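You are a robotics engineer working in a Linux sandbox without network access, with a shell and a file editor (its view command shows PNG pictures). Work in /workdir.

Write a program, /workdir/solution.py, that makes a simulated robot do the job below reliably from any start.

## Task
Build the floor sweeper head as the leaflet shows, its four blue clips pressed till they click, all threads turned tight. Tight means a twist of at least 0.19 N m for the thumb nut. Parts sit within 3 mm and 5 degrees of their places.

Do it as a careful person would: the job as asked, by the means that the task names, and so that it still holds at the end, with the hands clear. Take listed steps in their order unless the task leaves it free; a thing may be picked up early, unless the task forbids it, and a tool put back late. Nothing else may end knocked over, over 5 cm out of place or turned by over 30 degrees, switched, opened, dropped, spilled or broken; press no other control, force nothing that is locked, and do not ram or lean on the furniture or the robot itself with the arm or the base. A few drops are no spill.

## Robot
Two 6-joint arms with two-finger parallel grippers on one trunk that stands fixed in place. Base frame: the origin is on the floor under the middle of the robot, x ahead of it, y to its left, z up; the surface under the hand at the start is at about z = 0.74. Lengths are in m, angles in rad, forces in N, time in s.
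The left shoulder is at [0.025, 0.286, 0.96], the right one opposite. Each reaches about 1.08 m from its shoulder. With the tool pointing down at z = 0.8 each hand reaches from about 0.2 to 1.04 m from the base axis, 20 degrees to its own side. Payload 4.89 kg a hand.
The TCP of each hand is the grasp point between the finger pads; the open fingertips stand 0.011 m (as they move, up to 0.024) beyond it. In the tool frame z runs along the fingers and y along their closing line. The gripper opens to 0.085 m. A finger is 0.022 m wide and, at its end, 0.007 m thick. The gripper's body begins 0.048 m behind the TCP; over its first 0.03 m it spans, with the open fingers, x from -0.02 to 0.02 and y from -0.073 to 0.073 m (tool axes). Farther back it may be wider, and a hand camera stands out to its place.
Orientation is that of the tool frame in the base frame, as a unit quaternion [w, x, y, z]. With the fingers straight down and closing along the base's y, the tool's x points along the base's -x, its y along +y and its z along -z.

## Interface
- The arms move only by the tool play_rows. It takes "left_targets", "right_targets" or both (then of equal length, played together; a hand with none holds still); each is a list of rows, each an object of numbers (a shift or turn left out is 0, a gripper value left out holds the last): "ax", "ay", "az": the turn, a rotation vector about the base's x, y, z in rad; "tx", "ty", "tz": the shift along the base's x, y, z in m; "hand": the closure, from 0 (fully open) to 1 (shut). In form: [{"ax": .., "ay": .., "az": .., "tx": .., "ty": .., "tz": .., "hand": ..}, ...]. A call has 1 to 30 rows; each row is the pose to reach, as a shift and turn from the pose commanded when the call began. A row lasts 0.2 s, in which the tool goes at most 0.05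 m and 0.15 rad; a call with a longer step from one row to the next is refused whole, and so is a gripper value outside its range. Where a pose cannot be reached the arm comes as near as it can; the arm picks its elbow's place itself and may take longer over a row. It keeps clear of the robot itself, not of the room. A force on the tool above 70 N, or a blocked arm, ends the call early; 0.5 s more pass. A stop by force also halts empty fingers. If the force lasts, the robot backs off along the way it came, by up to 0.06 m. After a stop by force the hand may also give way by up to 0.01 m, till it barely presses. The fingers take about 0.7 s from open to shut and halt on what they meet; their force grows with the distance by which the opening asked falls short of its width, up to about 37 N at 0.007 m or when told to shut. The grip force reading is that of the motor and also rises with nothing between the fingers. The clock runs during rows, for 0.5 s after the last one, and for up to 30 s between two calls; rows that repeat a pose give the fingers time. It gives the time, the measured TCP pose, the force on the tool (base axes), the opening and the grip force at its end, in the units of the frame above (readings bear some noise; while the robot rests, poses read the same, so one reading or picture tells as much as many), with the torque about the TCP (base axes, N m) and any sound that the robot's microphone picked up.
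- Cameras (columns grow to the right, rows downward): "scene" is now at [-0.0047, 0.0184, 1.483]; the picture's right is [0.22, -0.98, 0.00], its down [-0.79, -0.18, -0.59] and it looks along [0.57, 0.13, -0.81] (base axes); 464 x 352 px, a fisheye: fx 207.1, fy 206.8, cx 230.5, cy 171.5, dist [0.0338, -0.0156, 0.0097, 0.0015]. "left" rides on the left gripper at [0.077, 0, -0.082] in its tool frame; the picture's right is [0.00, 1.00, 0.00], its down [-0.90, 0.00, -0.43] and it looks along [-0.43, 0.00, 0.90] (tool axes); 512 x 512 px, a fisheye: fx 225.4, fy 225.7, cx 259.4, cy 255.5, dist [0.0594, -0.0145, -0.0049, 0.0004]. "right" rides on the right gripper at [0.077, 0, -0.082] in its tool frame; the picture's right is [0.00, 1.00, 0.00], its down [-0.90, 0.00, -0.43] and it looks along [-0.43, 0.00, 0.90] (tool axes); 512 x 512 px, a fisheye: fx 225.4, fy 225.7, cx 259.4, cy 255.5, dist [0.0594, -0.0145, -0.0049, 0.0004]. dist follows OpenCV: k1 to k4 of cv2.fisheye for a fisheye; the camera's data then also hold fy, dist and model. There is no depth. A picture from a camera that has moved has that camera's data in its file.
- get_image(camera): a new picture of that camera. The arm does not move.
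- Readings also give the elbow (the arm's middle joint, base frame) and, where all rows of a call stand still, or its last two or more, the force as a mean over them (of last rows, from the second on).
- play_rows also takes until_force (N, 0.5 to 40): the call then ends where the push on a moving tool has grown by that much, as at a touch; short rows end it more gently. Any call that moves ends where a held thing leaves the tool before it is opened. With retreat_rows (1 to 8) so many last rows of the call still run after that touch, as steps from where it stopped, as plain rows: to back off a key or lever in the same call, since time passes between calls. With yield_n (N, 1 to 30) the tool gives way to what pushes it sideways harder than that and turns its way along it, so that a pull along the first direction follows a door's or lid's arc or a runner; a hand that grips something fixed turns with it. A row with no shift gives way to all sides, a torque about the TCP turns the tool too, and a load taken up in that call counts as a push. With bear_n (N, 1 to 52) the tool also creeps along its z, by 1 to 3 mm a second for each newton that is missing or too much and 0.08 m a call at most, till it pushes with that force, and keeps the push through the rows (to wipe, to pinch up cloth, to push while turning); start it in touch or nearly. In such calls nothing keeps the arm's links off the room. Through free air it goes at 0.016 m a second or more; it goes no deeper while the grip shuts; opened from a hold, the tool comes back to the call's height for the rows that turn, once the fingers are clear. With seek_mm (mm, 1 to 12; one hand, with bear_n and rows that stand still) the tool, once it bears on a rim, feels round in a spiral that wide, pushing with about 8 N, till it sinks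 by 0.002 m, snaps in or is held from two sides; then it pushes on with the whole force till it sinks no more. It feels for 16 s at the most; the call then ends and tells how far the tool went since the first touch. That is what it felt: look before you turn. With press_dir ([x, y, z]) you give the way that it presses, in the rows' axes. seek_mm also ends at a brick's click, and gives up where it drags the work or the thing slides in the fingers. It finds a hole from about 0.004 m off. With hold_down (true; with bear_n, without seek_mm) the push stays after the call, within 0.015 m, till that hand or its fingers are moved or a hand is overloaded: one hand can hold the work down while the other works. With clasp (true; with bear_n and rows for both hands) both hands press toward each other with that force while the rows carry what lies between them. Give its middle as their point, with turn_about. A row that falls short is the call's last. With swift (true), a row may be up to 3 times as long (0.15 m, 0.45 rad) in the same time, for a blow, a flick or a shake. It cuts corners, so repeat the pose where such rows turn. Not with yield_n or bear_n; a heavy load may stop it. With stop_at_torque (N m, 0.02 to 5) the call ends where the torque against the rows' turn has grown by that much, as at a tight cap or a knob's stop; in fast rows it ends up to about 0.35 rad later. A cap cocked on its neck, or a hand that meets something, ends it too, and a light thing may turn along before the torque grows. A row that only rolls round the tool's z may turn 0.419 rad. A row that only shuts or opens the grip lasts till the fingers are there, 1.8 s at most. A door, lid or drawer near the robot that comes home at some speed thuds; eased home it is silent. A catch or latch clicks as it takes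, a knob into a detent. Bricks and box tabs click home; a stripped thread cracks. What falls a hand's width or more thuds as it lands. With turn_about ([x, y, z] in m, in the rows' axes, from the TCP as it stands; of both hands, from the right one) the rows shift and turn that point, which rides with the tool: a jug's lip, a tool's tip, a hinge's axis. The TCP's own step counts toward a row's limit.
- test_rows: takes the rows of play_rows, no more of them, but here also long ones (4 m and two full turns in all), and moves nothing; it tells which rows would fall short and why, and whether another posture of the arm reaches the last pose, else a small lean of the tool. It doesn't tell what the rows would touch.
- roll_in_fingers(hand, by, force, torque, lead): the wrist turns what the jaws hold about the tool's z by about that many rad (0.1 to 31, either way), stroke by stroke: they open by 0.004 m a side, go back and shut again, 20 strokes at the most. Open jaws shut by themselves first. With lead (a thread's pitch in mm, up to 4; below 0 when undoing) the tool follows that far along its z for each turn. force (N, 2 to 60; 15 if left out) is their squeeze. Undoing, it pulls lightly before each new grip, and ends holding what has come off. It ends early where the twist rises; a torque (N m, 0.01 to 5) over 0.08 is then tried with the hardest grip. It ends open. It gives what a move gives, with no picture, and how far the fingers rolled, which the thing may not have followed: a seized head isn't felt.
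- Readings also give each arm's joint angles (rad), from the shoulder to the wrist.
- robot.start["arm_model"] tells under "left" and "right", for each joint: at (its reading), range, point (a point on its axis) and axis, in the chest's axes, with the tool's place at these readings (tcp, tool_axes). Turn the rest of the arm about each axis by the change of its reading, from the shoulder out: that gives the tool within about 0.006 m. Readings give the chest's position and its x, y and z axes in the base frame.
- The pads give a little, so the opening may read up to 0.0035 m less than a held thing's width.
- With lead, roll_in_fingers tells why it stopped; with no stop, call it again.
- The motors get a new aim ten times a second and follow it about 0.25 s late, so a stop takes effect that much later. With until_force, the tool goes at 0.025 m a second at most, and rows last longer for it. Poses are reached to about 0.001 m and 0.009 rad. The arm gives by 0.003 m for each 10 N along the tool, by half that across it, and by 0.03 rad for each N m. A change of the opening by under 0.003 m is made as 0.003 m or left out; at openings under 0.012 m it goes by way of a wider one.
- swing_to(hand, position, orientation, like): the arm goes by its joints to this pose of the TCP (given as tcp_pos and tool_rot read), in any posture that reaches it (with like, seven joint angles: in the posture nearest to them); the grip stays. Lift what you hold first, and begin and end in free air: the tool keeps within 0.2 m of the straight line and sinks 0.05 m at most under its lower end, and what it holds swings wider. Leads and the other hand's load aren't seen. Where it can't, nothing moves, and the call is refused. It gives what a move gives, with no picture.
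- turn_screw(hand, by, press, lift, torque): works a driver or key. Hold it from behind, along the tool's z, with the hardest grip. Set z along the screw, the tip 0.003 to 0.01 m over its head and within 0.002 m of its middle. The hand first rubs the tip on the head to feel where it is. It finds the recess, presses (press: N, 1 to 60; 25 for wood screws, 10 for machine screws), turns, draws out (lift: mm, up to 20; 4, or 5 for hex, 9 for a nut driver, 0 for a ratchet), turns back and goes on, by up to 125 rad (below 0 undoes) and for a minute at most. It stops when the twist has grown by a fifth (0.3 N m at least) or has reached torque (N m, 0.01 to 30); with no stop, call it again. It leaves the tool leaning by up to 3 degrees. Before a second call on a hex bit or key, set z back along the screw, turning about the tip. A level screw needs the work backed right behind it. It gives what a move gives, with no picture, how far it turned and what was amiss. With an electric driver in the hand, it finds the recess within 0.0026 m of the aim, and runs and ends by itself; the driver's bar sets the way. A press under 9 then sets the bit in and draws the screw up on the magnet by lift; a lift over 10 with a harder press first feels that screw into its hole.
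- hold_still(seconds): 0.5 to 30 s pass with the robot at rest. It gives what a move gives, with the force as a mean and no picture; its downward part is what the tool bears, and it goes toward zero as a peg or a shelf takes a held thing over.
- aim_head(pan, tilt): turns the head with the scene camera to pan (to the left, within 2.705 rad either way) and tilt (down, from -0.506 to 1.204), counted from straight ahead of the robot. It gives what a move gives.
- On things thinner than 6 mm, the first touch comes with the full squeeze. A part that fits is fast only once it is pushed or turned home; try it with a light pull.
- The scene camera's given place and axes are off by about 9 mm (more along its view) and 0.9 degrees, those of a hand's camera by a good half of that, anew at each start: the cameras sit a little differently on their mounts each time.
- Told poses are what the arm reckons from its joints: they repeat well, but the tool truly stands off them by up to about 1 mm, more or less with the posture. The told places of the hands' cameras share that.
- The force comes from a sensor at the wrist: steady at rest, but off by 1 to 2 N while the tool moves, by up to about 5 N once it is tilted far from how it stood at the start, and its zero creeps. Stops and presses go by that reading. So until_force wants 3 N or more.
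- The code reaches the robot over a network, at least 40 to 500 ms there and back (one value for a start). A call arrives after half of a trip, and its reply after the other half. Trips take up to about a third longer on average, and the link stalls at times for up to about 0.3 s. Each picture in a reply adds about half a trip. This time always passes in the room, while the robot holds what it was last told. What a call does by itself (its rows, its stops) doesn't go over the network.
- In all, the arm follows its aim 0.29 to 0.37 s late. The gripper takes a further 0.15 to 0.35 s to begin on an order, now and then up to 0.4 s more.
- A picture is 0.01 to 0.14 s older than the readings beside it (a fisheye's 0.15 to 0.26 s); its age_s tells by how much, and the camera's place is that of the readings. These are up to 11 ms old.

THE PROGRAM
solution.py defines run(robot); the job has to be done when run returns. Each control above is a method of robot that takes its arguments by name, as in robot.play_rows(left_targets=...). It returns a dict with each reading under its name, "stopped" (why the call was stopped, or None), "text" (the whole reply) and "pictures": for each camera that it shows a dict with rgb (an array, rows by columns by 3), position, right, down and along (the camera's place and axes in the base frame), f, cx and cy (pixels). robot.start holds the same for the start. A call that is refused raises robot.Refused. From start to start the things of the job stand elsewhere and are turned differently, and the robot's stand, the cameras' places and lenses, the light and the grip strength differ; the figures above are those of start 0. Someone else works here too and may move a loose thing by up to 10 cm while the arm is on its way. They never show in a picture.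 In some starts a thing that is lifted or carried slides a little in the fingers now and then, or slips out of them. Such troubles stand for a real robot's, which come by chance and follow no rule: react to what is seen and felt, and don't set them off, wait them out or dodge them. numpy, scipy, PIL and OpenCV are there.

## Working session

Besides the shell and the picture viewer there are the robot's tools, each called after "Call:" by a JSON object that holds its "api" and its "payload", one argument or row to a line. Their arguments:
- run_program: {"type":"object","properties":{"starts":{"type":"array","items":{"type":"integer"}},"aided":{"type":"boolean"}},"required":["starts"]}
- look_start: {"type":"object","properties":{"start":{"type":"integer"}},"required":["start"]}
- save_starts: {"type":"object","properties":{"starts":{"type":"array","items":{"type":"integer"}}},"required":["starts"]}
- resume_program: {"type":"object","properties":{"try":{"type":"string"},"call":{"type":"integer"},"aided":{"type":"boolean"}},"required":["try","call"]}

Start 0 reads:
t: 0.0
left_tcp_pos: [0.5385, 0.1569, 1.0255]
left_tool_rot: [0.001, 0.0, 1.0, 0.0]
left_force: [0.0, 0.0, 0.0]
left_moment: [0.0, 0.0, 0.0]
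left_finger_gap: 0.0853
left_grip_force: 0.0
left_joint angles: [0.255, 0.127, 0.0, 1.738, 1.868, 1.571, 0.255]
left_elbow: [0.11, 0.4002, 1.3819]
right_tcp_pos: [0.6669, -0.4515, 1.0402]
right_tool_rot: [0.0, 0.0, 1.0, 0.0]
right_force: [0.0, 0.0, 0.0]
right_moment: [0.0, 0.0, 0.0]
right_finger_gap: 0.0853
right_grip_force: 0.0
right_joint angles: [-0.274, 0.264, 0.0, 1.534, 1.798, 1.571, -0.274]
right_elbow: [0.169, -0.443, 1.37]
chest position: [-0.0, 0.0002, 0.9598]
chest axes: [[1.0, 0.0004, 0.0], [-0.0004, 1.0, 0.0], [0.0, 0.0, 1.0]]
head pan, tilt: [0.223, 0.941]
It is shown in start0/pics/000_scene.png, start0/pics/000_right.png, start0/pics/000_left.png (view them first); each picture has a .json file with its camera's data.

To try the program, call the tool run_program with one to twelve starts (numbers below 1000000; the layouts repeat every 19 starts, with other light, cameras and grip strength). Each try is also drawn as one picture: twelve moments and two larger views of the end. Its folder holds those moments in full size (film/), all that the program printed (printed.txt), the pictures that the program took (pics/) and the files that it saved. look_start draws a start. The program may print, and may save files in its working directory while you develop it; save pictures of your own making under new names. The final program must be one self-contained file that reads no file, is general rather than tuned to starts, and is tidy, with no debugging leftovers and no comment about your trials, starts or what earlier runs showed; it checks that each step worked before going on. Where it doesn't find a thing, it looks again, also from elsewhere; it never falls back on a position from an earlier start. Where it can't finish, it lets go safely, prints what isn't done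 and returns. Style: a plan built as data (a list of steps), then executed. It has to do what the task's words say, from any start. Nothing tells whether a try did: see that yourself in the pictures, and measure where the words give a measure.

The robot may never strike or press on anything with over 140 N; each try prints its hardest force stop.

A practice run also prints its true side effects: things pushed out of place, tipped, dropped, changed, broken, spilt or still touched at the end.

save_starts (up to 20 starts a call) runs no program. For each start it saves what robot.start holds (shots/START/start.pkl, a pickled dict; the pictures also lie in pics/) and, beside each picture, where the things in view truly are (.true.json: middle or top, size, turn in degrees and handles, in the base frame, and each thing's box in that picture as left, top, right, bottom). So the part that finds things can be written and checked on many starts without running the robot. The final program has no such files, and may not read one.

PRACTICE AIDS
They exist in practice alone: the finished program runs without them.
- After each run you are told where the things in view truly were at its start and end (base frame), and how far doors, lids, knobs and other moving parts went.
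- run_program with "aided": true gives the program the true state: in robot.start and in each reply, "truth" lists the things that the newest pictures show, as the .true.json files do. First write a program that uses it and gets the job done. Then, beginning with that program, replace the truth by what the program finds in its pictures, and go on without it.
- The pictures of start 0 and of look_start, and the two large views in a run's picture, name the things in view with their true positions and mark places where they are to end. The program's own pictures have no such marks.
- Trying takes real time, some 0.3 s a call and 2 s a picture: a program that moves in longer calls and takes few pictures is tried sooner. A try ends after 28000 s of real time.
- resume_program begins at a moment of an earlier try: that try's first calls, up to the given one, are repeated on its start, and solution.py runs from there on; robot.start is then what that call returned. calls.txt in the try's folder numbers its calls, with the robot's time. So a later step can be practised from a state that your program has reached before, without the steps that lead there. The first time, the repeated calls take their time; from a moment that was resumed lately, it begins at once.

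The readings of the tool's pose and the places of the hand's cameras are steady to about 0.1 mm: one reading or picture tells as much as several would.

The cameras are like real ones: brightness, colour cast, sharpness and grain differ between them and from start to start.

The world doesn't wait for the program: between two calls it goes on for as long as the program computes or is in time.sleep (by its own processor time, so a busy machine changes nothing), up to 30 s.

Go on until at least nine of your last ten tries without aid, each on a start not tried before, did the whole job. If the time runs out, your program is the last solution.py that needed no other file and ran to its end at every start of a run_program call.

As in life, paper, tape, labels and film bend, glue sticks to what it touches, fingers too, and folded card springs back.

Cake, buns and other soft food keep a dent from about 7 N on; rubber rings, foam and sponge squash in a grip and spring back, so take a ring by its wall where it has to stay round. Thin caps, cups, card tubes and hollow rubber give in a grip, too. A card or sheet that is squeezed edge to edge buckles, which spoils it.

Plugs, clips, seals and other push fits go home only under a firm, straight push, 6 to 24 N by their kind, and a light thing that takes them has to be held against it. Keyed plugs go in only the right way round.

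```bash
cd /workdir; ls -laR . | head -50; cat start0/pics/*.json; nproc; free -g; python3 -c "import numpy, scipy, cv2, PIL; print(numpy.__version__, scipy.__version__, cv2.__version__, PIL.__version__)"
```

```text
.:
total 16
drwxr-xr-x  4 agent agent 4096 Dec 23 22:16 .
drwxr-xr-x 22 root  root  4096 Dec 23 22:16 ..
drwxr-xr-x  2 agent agent 4096 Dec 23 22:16 pics
drwxr-xr-x  3 agent agent 4096 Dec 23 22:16 start0

./pics:
total 8
drwxr-xr-x 2 agent agent 4096 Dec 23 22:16 .
drwxr-xr-x 4 agent agent 4096 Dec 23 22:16 ..

./start0:
total 12
drwxr-xr-x 3 agent agent 4096 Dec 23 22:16 .
drwxr-xr-x 4 agent agent 4096 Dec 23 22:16 ..
drwxr-xr-x 2 agent agent 4096 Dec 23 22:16 pics

./start0/pics:
total 1024
drwxr-xr-x 2 agent agent   4096 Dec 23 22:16 .
drwxr-xr-x 3 agent agent   4096 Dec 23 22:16 ..
-rw-r--r-- 1 agent agent    274 Jan  1  1970 000_left.json
-rw-r--r-- 1 agent agent 399112 Jan  1  1970 000_left.png
-rw-r--r-- 1 agent agent    273 Jan  1  1970 000_right.json
-rw-r--r-- 1 agent agent 389296 Jan  1  1970 000_right.png
-rw-r--r-- 1 agent agent    273 Jan  1  1970 000_scene.json
-rw-r--r-- 1 agent agent 233169 Jan  1  1970 000_scene.png
{"position": [0.4608, 0.1571, 1.1068], "right": [0.0011, 1.0, -0.0012], "down": [0.9016, -0.0005, 0.4324], "along": [0.4324, -0.0016, -0.9016], "f": 225.4, "cx": 259.4, "cy": 255.5, "fy": 225.7, "dist": [0.0594, -0.0145, -0.0049, 0.0004], "model": "fisheye", "age_s": 0.237}{"position": [0.5899, -0.4519, 1.1217], "right": [0.0019, 1.0, 0.0006], "down": [0.9019, -0.002, 0.4319], "along": [0.4319, -0.0002, -0.9019], "f": 225.4, "cx": 259.4, "cy": 255.5, "fy": 225.7, "dist": [0.0594, -0.0145, -0.0049, 0.0004], "model": "fisheye", "age_s": 0.208}{"position": [-0.0047, 0.0184, 1.483], "right": [0.2215, -0.9752, 0.0], "down": [-0.7882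, -0.179, -0.5889], "along": [0.5742, 0.1304, -0.8082], "f": 207.1, "cx": 230.5, "cy": 171.5, "fy": 206.8, "dist": [0.0338, -0.0156, 0.0097, 0.0015], "model": "fisheye", "age_s": 0.191}2
               total        used        free      shared  buff/cache   available
Mem:               3           0           3           0           0           3
Swap:              0           0           0
2.3.5 1.16.1 4.12.0 12.3.0
```

View /workdir/start0/pics/000_scene.png

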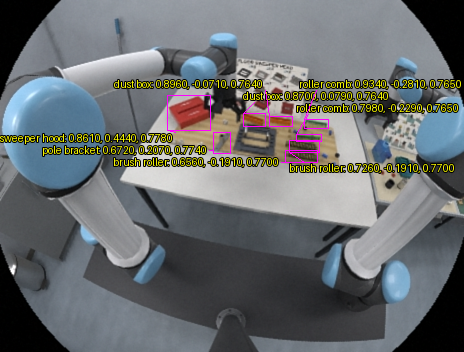

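View /workdir/start0/pics/000_right.png

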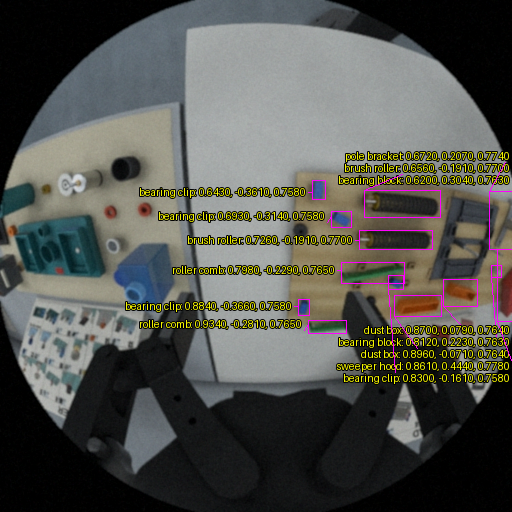

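View /workdir/start0/pics/000_left.png

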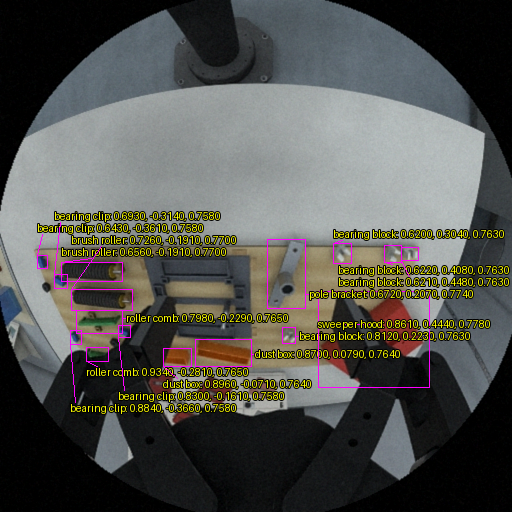

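Call:
{"api": "save_starts", "payload": {
  "starts": [0,1,2,3,4,5,6,7,8,9,10,11,12,13,14,15,16,17,18]
}}

```text
shots/0: start.pkl, pics/000_scene.true.json, pics/000_right.true.json, pics/000_left.true.json
shots/1: start.pkl, pics/000_scene.true.json, pics/000_right.true.json, pics/000_left.true.json
shots/2: start.pkl, pics/000_scene.true.json, pics/000_right.true.json, pics/000_left.true.json
shots/3: start.pkl, pics/000_scene.true.json, pics/000_right.true.json, pics/000_left.true.json
shots/4: start.pkl, pics/000_scene.true.json, pics/000_right.true.json, pics/000_left.true.json
shots/5: start.pkl, pics/000_scene.true.json, pics/000_right.true.json, pics/000_left.true.json
shots/6: start.pkl, pics/000_scene.true.json, pics/000_right.true.json, pics/000_left.true.json
shots/7: start.pkl, pics/000_scene.true.json, pics/000_right.true.json, pics/000_left.true.json
shots/8: start.pkl, pics/000_scene.true.json, pics/000_right.true.json, pics/000_left.true.json
shots/9: start.pkl, pics/000_scene.true.json, pics/000_right.true.json, pics/000_left.true.json
shots/10: start.pkl, pics/000_scene.true.json, pics/000_right.true.json, pics/000_left.true.json
shots/11: start.pkl, pics/000_scene.true.json, pics/000_right.true.json, pics/000_left.true.json
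shots/12: start.pkl, pics/000_scene.true.json, pics/000_right.true.json, pics/000_left.true.json
shots/13: start.pkl, pics/000_scene.true.json, pics/000_right.true.json, pics/000_left.true.json
shots/14: start.pkl, pics/000_scene.true.json, pics/000_right.true.json, pics/000_left.true.json
shots/15: start.pkl, pics/000_scene.true.json, pics/000_right.true.json, pics/000_left.true.json
shots/16: start.pkl, pics/000_scene.true.json, pics/000_right.true.json, pics/000_left.true.json
shots/17: start.pkl, pics/000_scene.true.json, pics/000_right.true.json, pics/000_left.true.json
shots/18: start.pkl, pics/000_scene.true.json, pics/000_right.true.json, pics/000_left.true.json
```

```bash
cd /workdir; ls -R shots/0; cat shots/0/pics/000_scene.true.json; echo; cat shots/0/pics/000_left.true.json; echo; python3 -c "
import pickle
d=pickle.load(open('shots/0/start.pkl','rb'))
for k,v in d.items():
    if k=='pictures':
        for c,p in v.items(): print(c,{a:(b if a!='rgb' else b.shape) for a,b in p.items()})
    else: print(k,':',v)
"
```

```text
shots/0:
pics
start.pkl

shots/0/pics:
000_left.json
000_left.png
000_left.true.json
000_right.json
000_right.png
000_right.true.json
000_scene.json
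000_scene.png
000_scene.true.json
{"time_s": 0.0, "things": [{"name": "bearing block", "centre": [0.622, 0.408, 0.763], "size": [0.014, 0.022, 0.026], "yaw": 70.0, "tilt": 0, "foot_top_z": [0.75, 0.776]}, {"name": "bearing block", "centre": [0.62, 0.304, 0.763], "size": [0.014, 0.022, 0.026], "yaw": 47.0, "tilt": 0, "foot_top_z": [0.75, 0.776]}, {"name": "bearing block", "centre": [0.812, 0.223, 0.763], "size": [0.014, 0.022, 0.026], "yaw": -25.0, "tilt": 0, "foot_top_z": [0.75, 0.776]}, {"name": "bearing block", "centre": [0.621, 0.448, 0.763], "size": [0.014, 0.022, 0.026], "yaw": -168.0, "tilt": 0, "foot_top_z": [0.75, 0.776]}, {"name": "brush roller", "centre": [0.656, -0.191, 0.77], "size": [0.172, 0.035, 0.035], "yaw": -90.0, "tilt": 11, "foot_top_z": [0.749, 0.791], "box": [285, 150, 317, 162]}, {"name": "roller comb", "centre": [0.798, -0.229, 0.765], "size": [0.132, 0.008, 0.03], "yaw": -81.0, "tilt": 0, "foot_top_z": [0.75, 0.78], "box": [296, 134, 321, 141]}, {"name": "dust box", "centre": [0.87, 0.079, 0.764], "size": [0.12, 0.028, 0.028], "yaw": -104.0, "tilt": 0, "foot_top_z": [0.75, 0.778], "box": [243, 113, 265, 126]}, {"name": "brush roller", "centre": [0.726, -0.191, 0.77], "size": [0.172, 0.035, 0.035], "yaw": -90.0, "tilt": 11, "foot_top_z": [0.749, 0.791], "box": [289, 140, 319, 152]}, {"name": "roller comb", "centre": [0.934, -0.281, 0.765], "size": [0.132, 0.008, 0.03], "yaw": 93.0, "tilt": 0, "foot_top_z": [0.75, 0.78], "box": [304, 119, 328, 128]}, {"name": "dust box", "centre": [0.896, -0.071, 0.764], "size": [0.12, 0.028, 0.028], "yaw": -90.0, "tilt": 0, "foot_top_z": [0.75, 0.778], "box": [269, 116, 292, 126]}, {"name": "sweeper hood", "centre": [0.861, 0.444, 0.778], "size": [0.2, 0.2, 0.057], "yaw": 133.0, "tilt": 4, "foot_top_z": [0.74, 0.816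], "box": [167, 95, 210, 130]}, {"name": "pole bracket", "centre": [0.672, 0.207, 0.774], "size": [0.14, 0.026, 0.048], "yaw": -15.0, "tilt": 0, "foot_top_z": [0.75, 0.798], "box": [213, 132, 230, 153]}, {"name": "bearing clip", "centre": [0.643, -0.361, 0.758], "size": [0.016, 0.029, 0.016], "yaw": -91.0, "tilt": 0, "foot_top_z": [0.75, 0.766]}, {"name": "bearing clip", "centre": [0.83, -0.161, 0.758], "size": [0.016, 0.029, 0.016], "yaw": 156.0, "tilt": 0, "foot_top_z": [0.75, 0.766]}, {"name": "bearing clip", "centre": [0.884, -0.366, 0.758], "size": [0.016, 0.029, 0.016], "yaw": -99.0, "tilt": 0, "foot_top_z": [0.75, 0.766]}, {"name": "bearing clip", "centre": [0.693, -0.314, 0.758], "size": [0.016, 0.029, 0.016], "yaw": -25.0, "tilt": 0, "foot_top_z": [0.75, 0.766]}]}
{"time_s": 0.0, "things": [{"name": "bearing block", "centre": [0.622, 0.408, 0.763], "size": [0.014, 0.022, 0.026], "yaw": 70.0, "tilt": 0, "foot_top_z": [0.75, 0.776], "box": [384, 245, 401, 262]}, {"name": "bearing block", "centre": [0.62, 0.304, 0.763], "size": [0.014, 0.022, 0.026], "yaw": 47.0, "tilt": 0, "foot_top_z": [0.75, 0.776], "box": [333, 243, 351, 263]}, {"name": "bearing block", "centre": [0.812, 0.223, 0.763], "size": [0.014, 0.022, 0.026], "yaw": -25.0, "tilt": 0, "foot_top_z": [0.75, 0.776], "box": [282, 327, 295, 343]}, {"name": "bearing block", "centre": [0.621, 0.448, 0.763], "size": [0.014, 0.022, 0.026], "yaw": -168.0, "tilt": 0, "foot_top_z": [0.75, 0.776], "box": [401, 247, 418, 260]}, {"name": "brush roller", "centre": [0.656, -0.191, 0.77], "size": [0.172, 0.035, 0.035], "yaw": -90.0, "tilt": 11, "foot_top_z": [0.749, 0.791], "box": [61, 262, 122, 281]}, {"name": "roller comb", "centre": [0.798, -0.229, 0.765], "size": [0.132, 0.008, 0.03], "yaw": -81.0, "tilt": 0, "foot_top_z":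 [0.75, 0.78], "box": [76, 310, 122, 333]}, {"name": "dust box", "centre": [0.87, 0.079, 0.764], "size": [0.12, 0.028, 0.028], "yaw": -104.0, "tilt": 0, "foot_top_z": [0.75, 0.778], "box": [195, 339, 251, 366]}, {"name": "brush roller", "centre": [0.726, -0.191, 0.77], "size": [0.172, 0.035, 0.035], "yaw": -90.0, "tilt": 11, "foot_top_z": [0.749, 0.791], "box": [71, 289, 132, 310]}, {"name": "roller comb", "centre": [0.934, -0.281, 0.765], "size": [0.132, 0.008, 0.03], "yaw": 93.0, "tilt": 0, "foot_top_z": [0.75, 0.78], "box": [86, 347, 108, 361]}, {"name": "dust box", "centre": [0.896, -0.071, 0.764], "size": [0.12, 0.028, 0.028], "yaw": -90.0, "tilt": 0, "foot_top_z": [0.75, 0.778], "box": [163, 348, 191, 366]}, {"name": "sweeper hood", "centre": [0.861, 0.444, 0.778], "size": [0.2, 0.2, 0.057], "yaw": 133.0, "tilt": 4, "foot_top_z": [0.74, 0.816], "box": [318, 291, 429, 387]}, {"name": "pole bracket", "centre": [0.672, 0.207, 0.774], "size": [0.14, 0.026, 0.048], "yaw": -15.0, "tilt": 0, "foot_top_z": [0.75, 0.798], "box": [267, 239, 305, 308]}, {"name": "bearing clip", "centre": [0.643, -0.361, 0.758], "size": [0.016, 0.029, 0.016], "yaw": -91.0, "tilt": 0, "foot_top_z": [0.75, 0.766], "box": [37, 255, 47, 268]}, {"name": "bearing clip", "centre": [0.83, -0.161, 0.758], "size": [0.016, 0.029, 0.016], "yaw": 156.0, "tilt": 0, "foot_top_z": [0.75, 0.766], "box": [118, 325, 130, 337]}, {"name": "bearing clip", "centre": [0.884, -0.366, 0.758], "size": [0.016, 0.029, 0.016], "yaw": -99.0, "tilt": 0, "foot_top_z": [0.75, 0.766], "box": [70, 330, 81, 344]}, {"name": "bearing clip", "centre": [0.693, -0.314, 0.758], "size": [0.016, 0.029, 0.016], "yaw": -25.0, "tilt": 0, "foot_top_z": [0.75, 0.766], "box": [54, 274, 67, 288]}]}
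stopped : None
text : t: 0.0
left_tcp_pos: [0.5385, 0.1569, 1.0255]
left_tool_rot: [0.001, 0.0, 1.0, 0.0]
left_force: [0.0, 0.0, 0.0]
left_moment: [0.0, 0.0, 0.0]
left_finger_gap: 0.0853
left_grip_force: 0.0
left_joint angles: [0.255, 0.127, 0.0, 1.738, 1.868, 1.571, 0.255]
left_elbow: [0.11, 0.4002, 1.3819]
right_tcp_pos: [0.6669, -0.4515, 1.0402]
right_tool_rot: [0.0, 0.0, 1.0, 0.0]
right_force: [0.0, 0.0, 0.0]
right_moment: [0.0, 0.0, 0.0]
right_finger_gap: 0.0853
right_grip_force: 0.0
right_joint angles: [-0.274, 0.264, 0.0, 1.534, 1.798, 1.571, -0.274]
right_elbow: [0.169, -0.443, 1.37]
chest position: [-0.0, 0.0002, 0.9598]
chest axes: [[1.0, 0.0004, 0.0], [-0.0004, 1.0, 0.0], [0.0, 0.0, 1.0]]
head pan, tilt: [0.223, 0.941]
t : 0.0
left_tcp_pos : [0.5385, 0.1569, 1.0255]
left_tool_rot : [0.001, 0.0, 1.0, 0.0]
left_force : [0.0, 0.0, 0.0]
left_moment : [0.0, 0.0, 0.0]
left_finger_gap : 0.0853
left_grip_force : 0.0
left_joint angles : [0.255, 0.127, 0.0, 1.738, 1.868, 1.571, 0.255]
left_elbow : [0.11, 0.4002, 1.3819]
right_tcp_pos : [0.6669, -0.4515, 1.0402]
right_tool_rot : [0.0, 0.0, 1.0, 0.0]
right_force : [0.0, 0.0, 0.0]
right_moment : [0.0, 0.0, 0.0]
right_finger_gap : 0.0853
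right_grip_force : 0.0
right_joint angles : [-0.274, 0.264, 0.0, 1.534, 1.798, 1.571, -0.274]
right_elbow : [0.169, -0.443, 1.37]
chest position : [-0.0, 0.0002, 0.9598]
chest axes : [[1.0, 0.0004, 0.0], [-0.0004, 1.0, 0.0], [0.0, 0.0, 1.0]]
head pan, tilt : [0.223, 0.941]
scene {'position': array([-0.0047,  0.0184,  1.483 ]), 'right': array([ 0.2215, -0.9752,  0.    ]), 'down': array([-0.7882, -0.179 , -0.5889]), 'along': array([ 0.5742,  0.1304, -0.8082]), 'f': 207.1, 'cx': 230.5, 'cy': 171.5, 'fy': 206.8, 'dist': array([ 0.0338, -0.0156,  0.0097,  0.0015]), 'model': 'fisheye', 'age_s': 0.191, 'rgb': (352, 464, 3)}
right {'position': array([ 0.5899, -0.4519,  1.1217]), 'right': array([1.9e-03, 1.0e+00, 6.0e-04]), 'down': array([ 0.9019, -0.002 ,  0.4319]), 'along': array([ 4.319e-01, -2.000e-04, -9.019e-01]), 'f': 225.4, 'cx': 259.4, 'cy': 255.5, 'fy': 225.7, 'dist': array([ 0.0594, -0.0145, -0.0049,  0.0004]), 'model': 'fisheye', 'age_s': 0.208, 'rgb': (512, 512, 3)}
left {'position': array([0.4608, 0.1571, 1.1068]), 'right': array([ 0.0011,  1.    , -0.0012]), 'down': array([ 9.016e-01, -5.000e-04,  4.324e-01]), 'along': array([ 0.4324, -0.0016, -0.9016]), 'f': 225.4, 'cx': 259.4, 'cy': 255.5, 'fy': 225.7, 'dist': array([ 0.0594, -0.0145, -0.0049,  0.0004]), 'model': 'fisheye', 'age_s': 0.237, 'rgb': (512, 512, 3)}
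arm_model : {'left': {'at': [0.25499, 0.12741, 0.0, 1.73905, 1.86785, 1.57027, 0.25534], 'range': [[-2.96706, 2.96706], [-1.65806, 1.95477], [0.0, 0.0], [0.03491, 2.86234], [-1.15192, 4.76475], [-2.96706, 2.96706], [-3.05433, 3.05433]], 'point': [[0.06, 0.42, 0.0], [0.0252, 0.2865, 0.0], [0.0252, 0.2865, 0.0], [0.1105, 0.3996, 0.4216], [0.4734, 0.305, 0.3073], [0.4413, 0.1821, 0.3073], [0.5382, 0.1568, 0.2075]], 'axis': [[0.0, 0.0, -1.0], [0.2523, 0.9677, 0.0], [0.0, 0.0, 0.0], [0.2523, 0.9677, 0.0], [-0.2523, -0.9677, 0.0], [0.9677, -0.2523, 0.0014], [-0.0013, 0.0009, 1.0]], 'slides': [False, False, False, False, False, False, False], 'tcp': [0.5384, 0.1567, 0.0654], 'tool_axes': [[-1.0, -0.0004, -0.0013], [-0.0004, 1.0, -0.0009], [0.0013, -0.0009, -1.0]]}, 'right': {'at': [-0.27489, 0.26337, 0.0, 1.53484, 1.79856, 1.5701, -0.27437], 'range': [[-2.96706, 2.96706], [-1.65806, 1.95477], [0.0, 0.0], [0.03491, 2.86234], [-1.15192, 4.76475], [-2.96706, 2.96706], [-3.05433, 3.05433]], 'point': [[0.06, -0.42, 0.0], [0.0975, -0.2872, 0.0], [0.0975, -0.2872, 0.0], [0.1684, -0.4433, 0.4104], [0.5359, -0.547, 0.322], [0.5704, -0.4247, 0.322], [0.6667, -0.4518, 0.222]], 'axis': [[0.0, 0.0, 1.0], [0.2714, 0.9625, 0.0], [0.0, 0.0, 0.0], [0.2714, 0.9625, 0.0], [-0.2714, -0.9625, 0.0], [-0.9625, 0.2714, -0.0004], [0.0006, 0.0005, -1.0]], 'slides': [False, False, False, False, False, False, False], 'tcp': [0.6668, -0.4517, 0.08], 'tool_axes': [[-1.0, 0.0005, -0.0006], [0.0005, 1.0, 0.0005], [0.0006, 0.0005, -1.0]]}}
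```

```bash
cd /workdir; mkdir -p tmp; cat > tools.py <<'EOF'
import pickle, json, numpy as np, cv2
from PIL import Image
def load(s): return pickle.load(open(f'/workdir/shots/{s}/start.pkl','rb'))
def truth(s):
    out={}
    for c in ['scene','left','right']:
        for t in json.load(open(f'/workdir/shots/{s}/pics/000_{c}.true.json'))['things']:
            out[(t['name'],tuple(t['centre']))]=t
    return list(out.values())
def save(name,a): Image.fromarray(np.asarray(a,np.uint8)).save(name)
EOF
python3 -c "
from tools import *
ims=[]
for s in range(6):
    d=load(s)
    ims.append(cv2.resize(d['pictures']['scene']['rgb'][20:220,80:400],None,fx=2.5,fy=2.5,interpolation=cv2.INTER_CUBIC))
save('tmp/a.png',np.vstack([np.hstack(ims[i:i+2]) for i in (0,2,4)]))
for s in range(19):
    d=load(s)
    print(s,d['left_tcp_pos'],d['right_tcp_pos'],d['chest position'],d['head pan, tilt'], d['pictures']['left']['f'],d['pictures']['left']['cx'])
    for t in sorted(truth(s),key=lambda t:t['name']):
        if s<5: print('   ',t['name'],t['centre'],t['size'],t['yaw'],t['tilt'],t['foot_top_z'], {k:v for k,v in t.items() if k not in ('name','centre','size','yaw','tilt','foot_top_z','box')})
"
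```

```text
0 [0.5385, 0.1569, 1.0255] [0.6669, -0.4515, 1.0402] [-0.0, 0.0002, 0.9598] [0.223, 0.941] 225.4 259.4
    bearing block [0.622, 0.408, 0.763] [0.014, 0.022, 0.026] 70.0 0 [0.75, 0.776] {}
    bearing block [0.62, 0.304, 0.763] [0.014, 0.022, 0.026] 47.0 0 [0.75, 0.776] {}
    bearing block [0.812, 0.223, 0.763] [0.014, 0.022, 0.026] -25.0 0 [0.75, 0.776] {}
    bearing block [0.621, 0.448, 0.763] [0.014, 0.022, 0.026] -168.0 0 [0.75, 0.776] {}
    bearing clip [0.643, -0.361, 0.758] [0.016, 0.029, 0.016] -91.0 0 [0.75, 0.766] {}
    bearing clip [0.83, -0.161, 0.758] [0.016, 0.029, 0.016] 156.0 0 [0.75, 0.766] {}
    bearing clip [0.884, -0.366, 0.758] [0.016, 0.029, 0.016] -99.0 0 [0.75, 0.766] {}
    bearing clip [0.693, -0.314, 0.758] [0.016, 0.029, 0.016] -25.0 0 [0.75, 0.766] {}
    brush roller [0.656, -0.191, 0.77] [0.172, 0.035, 0.035] -90.0 11 [0.749, 0.791] {}
    brush roller [0.726, -0.191, 0.77] [0.172, 0.035, 0.035] -90.0 11 [0.749, 0.791] {}
    dust box [0.87, 0.079, 0.764] [0.12, 0.028, 0.028] -104.0 0 [0.75, 0.778] {}
    dust box [0.896, -0.071, 0.764] [0.12, 0.028, 0.028] -90.0 0 [0.75, 0.778] {}
    pole bracket [0.672, 0.207, 0.774] [0.14, 0.026, 0.048] -15.0 0 [0.75, 0.798] {}
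    roller comb [0.798, -0.229, 0.765] [0.132, 0.008, 0.03] -81.0 0 [0.75, 0.78] {}
    roller comb [0.934, -0.281, 0.765] [0.132, 0.008, 0.03] 93.0 0 [0.75, 0.78] {}
    sweeper hood [0.861, 0.444, 0.778] [0.2, 0.2, 0.057] 133.0 4 [0.74, 0.816] {}
1 [0.6541, 0.191, 1.0145] [0.6338, -0.2991, 1.0839] [0.0001, 0.0, 0.96] [0.14, 1.021] 225.4 259.4
    bearing block [0.477, 0.276, 0.763] [0.014, 0.022, 0.026] -177.0 0 [0.75, 0.776] {}
    bearing block [0.467, 0.551, 0.763] [0.014, 0.022, 0.026] -111.0 0 [0.75, 0.776] {}
    bearing block [0.568, 0.329, 0.763] [0.014, 0.022, 0.026] -13.0 0 [0.75, 0.776] {}
    bearing block [0.478, 0.334, 0.763] [0.014, 0.022, 0.026] 123.0 0 [0.75, 0.776] {}
    bearing clip [0.636, -0.072, 0.758] [0.016, 0.029, 0.016] 124.0 0 [0.75, 0.766] {}
    bearing clip [0.792, -0.13, 0.758] [0.016, 0.029, 0.016] -137.0 0 [0.75, 0.766] {}
    bearing clip [0.747, -0.274, 0.758] [0.016, 0.029, 0.016] 94.0 0 [0.75, 0.766] {}
    bearing clip [0.569, -0.212, 0.758] [0.016, 0.029, 0.016] 160.0 0 [0.75, 0.766] {}
    brush roller [0.506, -0.091, 0.77] [0.172, 0.035, 0.035] -90.0 11 [0.749, 0.791] {}
    brush roller [0.576, -0.091, 0.77] [0.172, 0.035, 0.035] -90.0 11 [0.749, 0.791] {}
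    dust box [0.746, 0.184, 0.764] [0.12, 0.028, 0.028] -90.0 0 [0.75, 0.778] {}
    dust box [0.746, 0.029, 0.764] [0.12, 0.028, 0.028] -90.0 0 [0.75, 0.778] {}
    pole bracket [0.686, 0.319, 0.774] [0.14, 0.026, 0.048] 0.0 0 [0.75, 0.798] {}
    roller comb [0.67, -0.321, 0.76] [0.132, 0.008, 0.03] 131.0 5 [0.74, 0.78] {}
    roller comb [0.459, -0.236, 0.753] [0.132, 0.008, 0.03] 36.0 95 [0.74, 0.766] {}
    sweeper hood [0.682, 0.553, 0.779] [0.2, 0.2, 0.057] 126.0 0 [0.75, 0.807] {}
2 [0.554, 0.0833, 1.0612] [0.5384, -0.3029, 1.0173] [0.0, 0.0001, 0.9599] [-0.049, 0.833] 225.4 259.4
    bearing block [0.58, 0.179, 0.763] [0.014, 0.022, 0.026] 91.0 0 [0.75, 0.776] {}
    bearing block [0.638, 0.278, 0.763] [0.014, 0.022, 0.026] 79.0 0 [0.75, 0.776] {}
    bearing block [0.488, 0.442, 0.763] [0.014, 0.022, 0.026] 170.0 0 [0.75, 0.776] {}
    bearing block [0.492, 0.195, 0.763] [0.014, 0.022, 0.026] -10.0 0 [0.75, 0.776] {}
    bearing clip [0.491, -0.35, 0.758] [0.016, 0.029, 0.016] -73.0 0 [0.75, 0.766] {}
    bearing clip [0.484, -0.415, 0.748] [0.016, 0.029, 0.016] -167.0 0 [0.74, 0.756] {}
    bearing clip [0.746, -0.173, 0.758] [0.016, 0.029, 0.016] 96.0 0 [0.75, 0.766] {}
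    bearing clip [0.703, -0.345, 0.758] [0.016, 0.029, 0.016] 96.0 0 [0.75, 0.766] {}
    brush roller [0.506, -0.191, 0.77] [0.172, 0.035, 0.035] -90.0 11 [0.749, 0.791] {}
    brush roller [0.576, -0.191, 0.77] [0.172, 0.035, 0.035] -90.0 11 [0.749, 0.791] {}
    dust box [0.739, 0.114, 0.764] [0.12, 0.028, 0.028] -104.0 0 [0.75, 0.778] {}
    dust box [0.746, -0.071, 0.764] [0.12, 0.028, 0.028] -90.0 0 [0.75, 0.778] {}
    pole bracket [0.599, 0.237, 0.774] [0.14, 0.026, 0.048] -5.0 0 [0.75, 0.798] {}
    roller comb [0.607, -0.378, 0.765] [0.132, 0.008, 0.03] -164.0 0 [0.75, 0.78] {}
    roller comb [0.686, -0.191, 0.765] [0.132, 0.008, 0.03] -90.0 0 [0.75, 0.78] {}
    sweeper hood [0.68, 0.423, 0.779] [0.2, 0.2, 0.057] -73.0 0 [0.75, 0.807] {}
3 [0.5548, 0.0806, 1.0764] [0.6319, -0.4444, 1.0281] [-0.0, -0.0001, 0.9598] [-0.134, 0.984] 225.4 259.4
    bearing block [0.475, 0.292, 0.763] [0.014, 0.022, 0.026] -25.0 0 [0.75, 0.776] {}
    bearing block [0.515, 0.144, 0.763] [0.014, 0.022, 0.026] 161.0 0 [0.75, 0.776] {}
    bearing block [0.533, 0.181, 0.763] [0.014, 0.022, 0.026] -113.0 0 [0.75, 0.776] {}
    bearing block [0.532, 0.241, 0.763] [0.014, 0.022, 0.026] 170.0 0 [0.75, 0.776] {}
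    bearing clip [0.478, -0.437, 0.758] [0.016, 0.029, 0.016] 168.0 0 [0.75, 0.766] {}
    bearing clip [0.633, -0.405, 0.758] [0.016, 0.029, 0.016] -135.0 0 [0.75, 0.766] {}
    bearing clip [0.512, -0.386, 0.758] [0.016, 0.029, 0.016] 139.0 0 [0.75, 0.766] {}
    bearing clip [0.762, -0.238, 0.758] [0.016, 0.029, 0.016] 163.0 0 [0.75, 0.766] {}
    brush roller [0.506, -0.241, 0.77] [0.172, 0.035, 0.035] -90.0 11 [0.749, 0.791] {}
    brush roller [0.576, -0.241, 0.77] [0.172, 0.035, 0.035] -90.0 11 [0.749, 0.791] {}
    dust box [0.746, 0.034, 0.764] [0.12, 0.028, 0.028] -90.0 0 [0.75, 0.778] {}
    dust box [0.799, -0.344, 0.764] [0.12, 0.028, 0.028] 37.0 11 [0.74, 0.788] {}
    pole bracket [0.595, 0.192, 0.774] [0.14, 0.026, 0.048] 92.0 0 [0.75, 0.798] {}
    roller comb [0.641, -0.241, 0.765] [0.132, 0.008, 0.03] -90.0 0 [0.75, 0.78] {}
    roller comb [0.686, -0.241, 0.765] [0.132, 0.008, 0.03] -90.0 0 [0.75, 0.78] {}
    sweeper hood [0.653, 0.391, 0.779] [0.2, 0.2, 0.057] 98.0 0 [0.75, 0.807] {}
4 [0.5672, 0.2406, 1.0173] [0.6037, -0.2748, 1.0218] [-0.0, -0.0001, 0.96] [-0.103, 0.977] 225.4 259.4
    bearing block [0.55, 0.292, 0.763] [0.014, 0.022, 0.026] 39.0 0 [0.75, 0.776] {}
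    bearing block [0.579, 0.397, 0.763] [0.014, 0.022, 0.026] 150.0 0 [0.75, 0.776] {}
    bearing block [0.602, 0.558, 0.763] [0.014, 0.022, 0.026] 43.0 0 [0.75, 0.776] {}
    bearing block [0.52, 0.368, 0.763] [0.014, 0.022, 0.026] -85.0 0 [0.75, 0.776] {}
    bearing clip [0.551, -0.259, 0.758] [0.016, 0.029, 0.016] 101.0 0 [0.75, 0.766] {}
    bearing clip [0.669, -0.275, 0.758] [0.016, 0.029, 0.016] 179.0 0 [0.75, 0.766] {}
    bearing clip [0.747, 0.016, 0.758] [0.016, 0.029, 0.016] -176.0 180 [0.75, 0.766] {}
    bearing clip [0.748, -0.293, 0.758] [0.016, 0.029, 0.016] 21.0 0 [0.75, 0.766] {}
    brush roller [0.556, -0.091, 0.77] [0.172, 0.035, 0.035] -90.0 11 [0.749, 0.791] {}
    brush roller [0.626, -0.091, 0.77] [0.172, 0.035, 0.035] -90.0 11 [0.749, 0.791] {}
    dust box [0.796, 0.184, 0.764] [0.12, 0.028, 0.028] -90.0 0 [0.75, 0.778] {}
    dust box [0.796, 0.029, 0.764] [0.12, 0.028, 0.028] -90.0 0 [0.75, 0.778] {}
    pole bracket [0.736, 0.319, 0.774] [0.14, 0.026, 0.048] 0.0 0 [0.75, 0.798] {}
    roller comb [0.691, -0.091, 0.765] [0.132, 0.008, 0.03] -90.0 0 [0.75, 0.78] {}
    roller comb [0.742, 0.088, 0.768] [0.132, 0.008, 0.03] 70.0 177 [0.75, 0.786] {}
    sweeper hood [0.753, 0.508, 0.779] [0.2, 0.2, 0.057] 171.0 0 [0.75, 0.807] {}
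5 [0.6096, 0.2443, 1.0534] [0.5807, -0.2776, 1.0666] [0.0, 0.0001, 0.9598] [0.138, 0.812] 225.4 259.4
6 [0.5554, 0.0745, 1.0304] [0.5734, -0.5006, 1.0285] [-0.0, 0.0001, 0.9601] [0.391, 0.731] 225.4 259.4
7 [0.6321, 0.2745, 1.0311] [0.6121, -0.2762, 1.0789] [-0.0002, 0.0, 0.9602] [0.506, 1.04] 225.4 259.4
8 [0.5908, 0.1922, 1.0662] [0.7119, -0.3789, 1.0289] [-0.0, -0.0001, 0.9601] [0.546, 1.201] 225.4 259.4
9 [0.5324, 0.175, 1.0908] [0.6476, -0.356, 1.0466] [0.0, -0.0001, 0.9598] [0.052, 0.487] 225.4 259.4
10 [0.5244, 0.1971, 1.0512] [0.695, -0.3736, 1.0607] [-0.0001, 0.0, 0.9598] [0.122, 0.791] 225.4 259.4
11 [0.5863, 0.1395, 1.0918] [0.504, -0.3234, 0.9873] [0.0002, -0.0001, 0.9599] [0.044, 0.894] 225.4 259.4
12 [0.5431, 0.1385, 1.015] [0.6256, -0.3658, 1.0731] [0.0001, -0.0001, 0.96] [0.206, 0.771] 225.4 259.4
13 [0.6729, 0.2002, 0.994] [0.6254, -0.3599, 1.0335] [-0.0, 0.0001, 0.96] [-0.124, 0.469] 225.4 259.4
14 [0.601, 0.179, 0.9964] [0.4881, -0.2762, 1.0938] [0.0001, 0.0001, 0.96] [0.021, 0.771] 225.4 259.4
15 [0.5927, 0.1968, 0.99] [0.7006, -0.4004, 1.0467] [-0.0, -0.0001, 0.9599] [0.127, 1.084] 225.4 259.4
16 [0.5426, 0.1412, 1.0437] [0.4878, -0.3709, 1.0822] [0.0002, -0.0001, 0.9599] [0.113, 0.813] 225.4 259.4
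17 [0.5764, 0.1555, 0.9943] [0.5927, -0.3018, 1.0417] [0.0002, 0.0001, 0.96] [0.068, 0.862] 225.4 259.4
18 [0.6152, 0.2391, 1.0077] [0.5125, -0.2275, 1.0891] [0.0001, 0.0, 0.9598] [0.122, 0.813] 225.4 259.4
```

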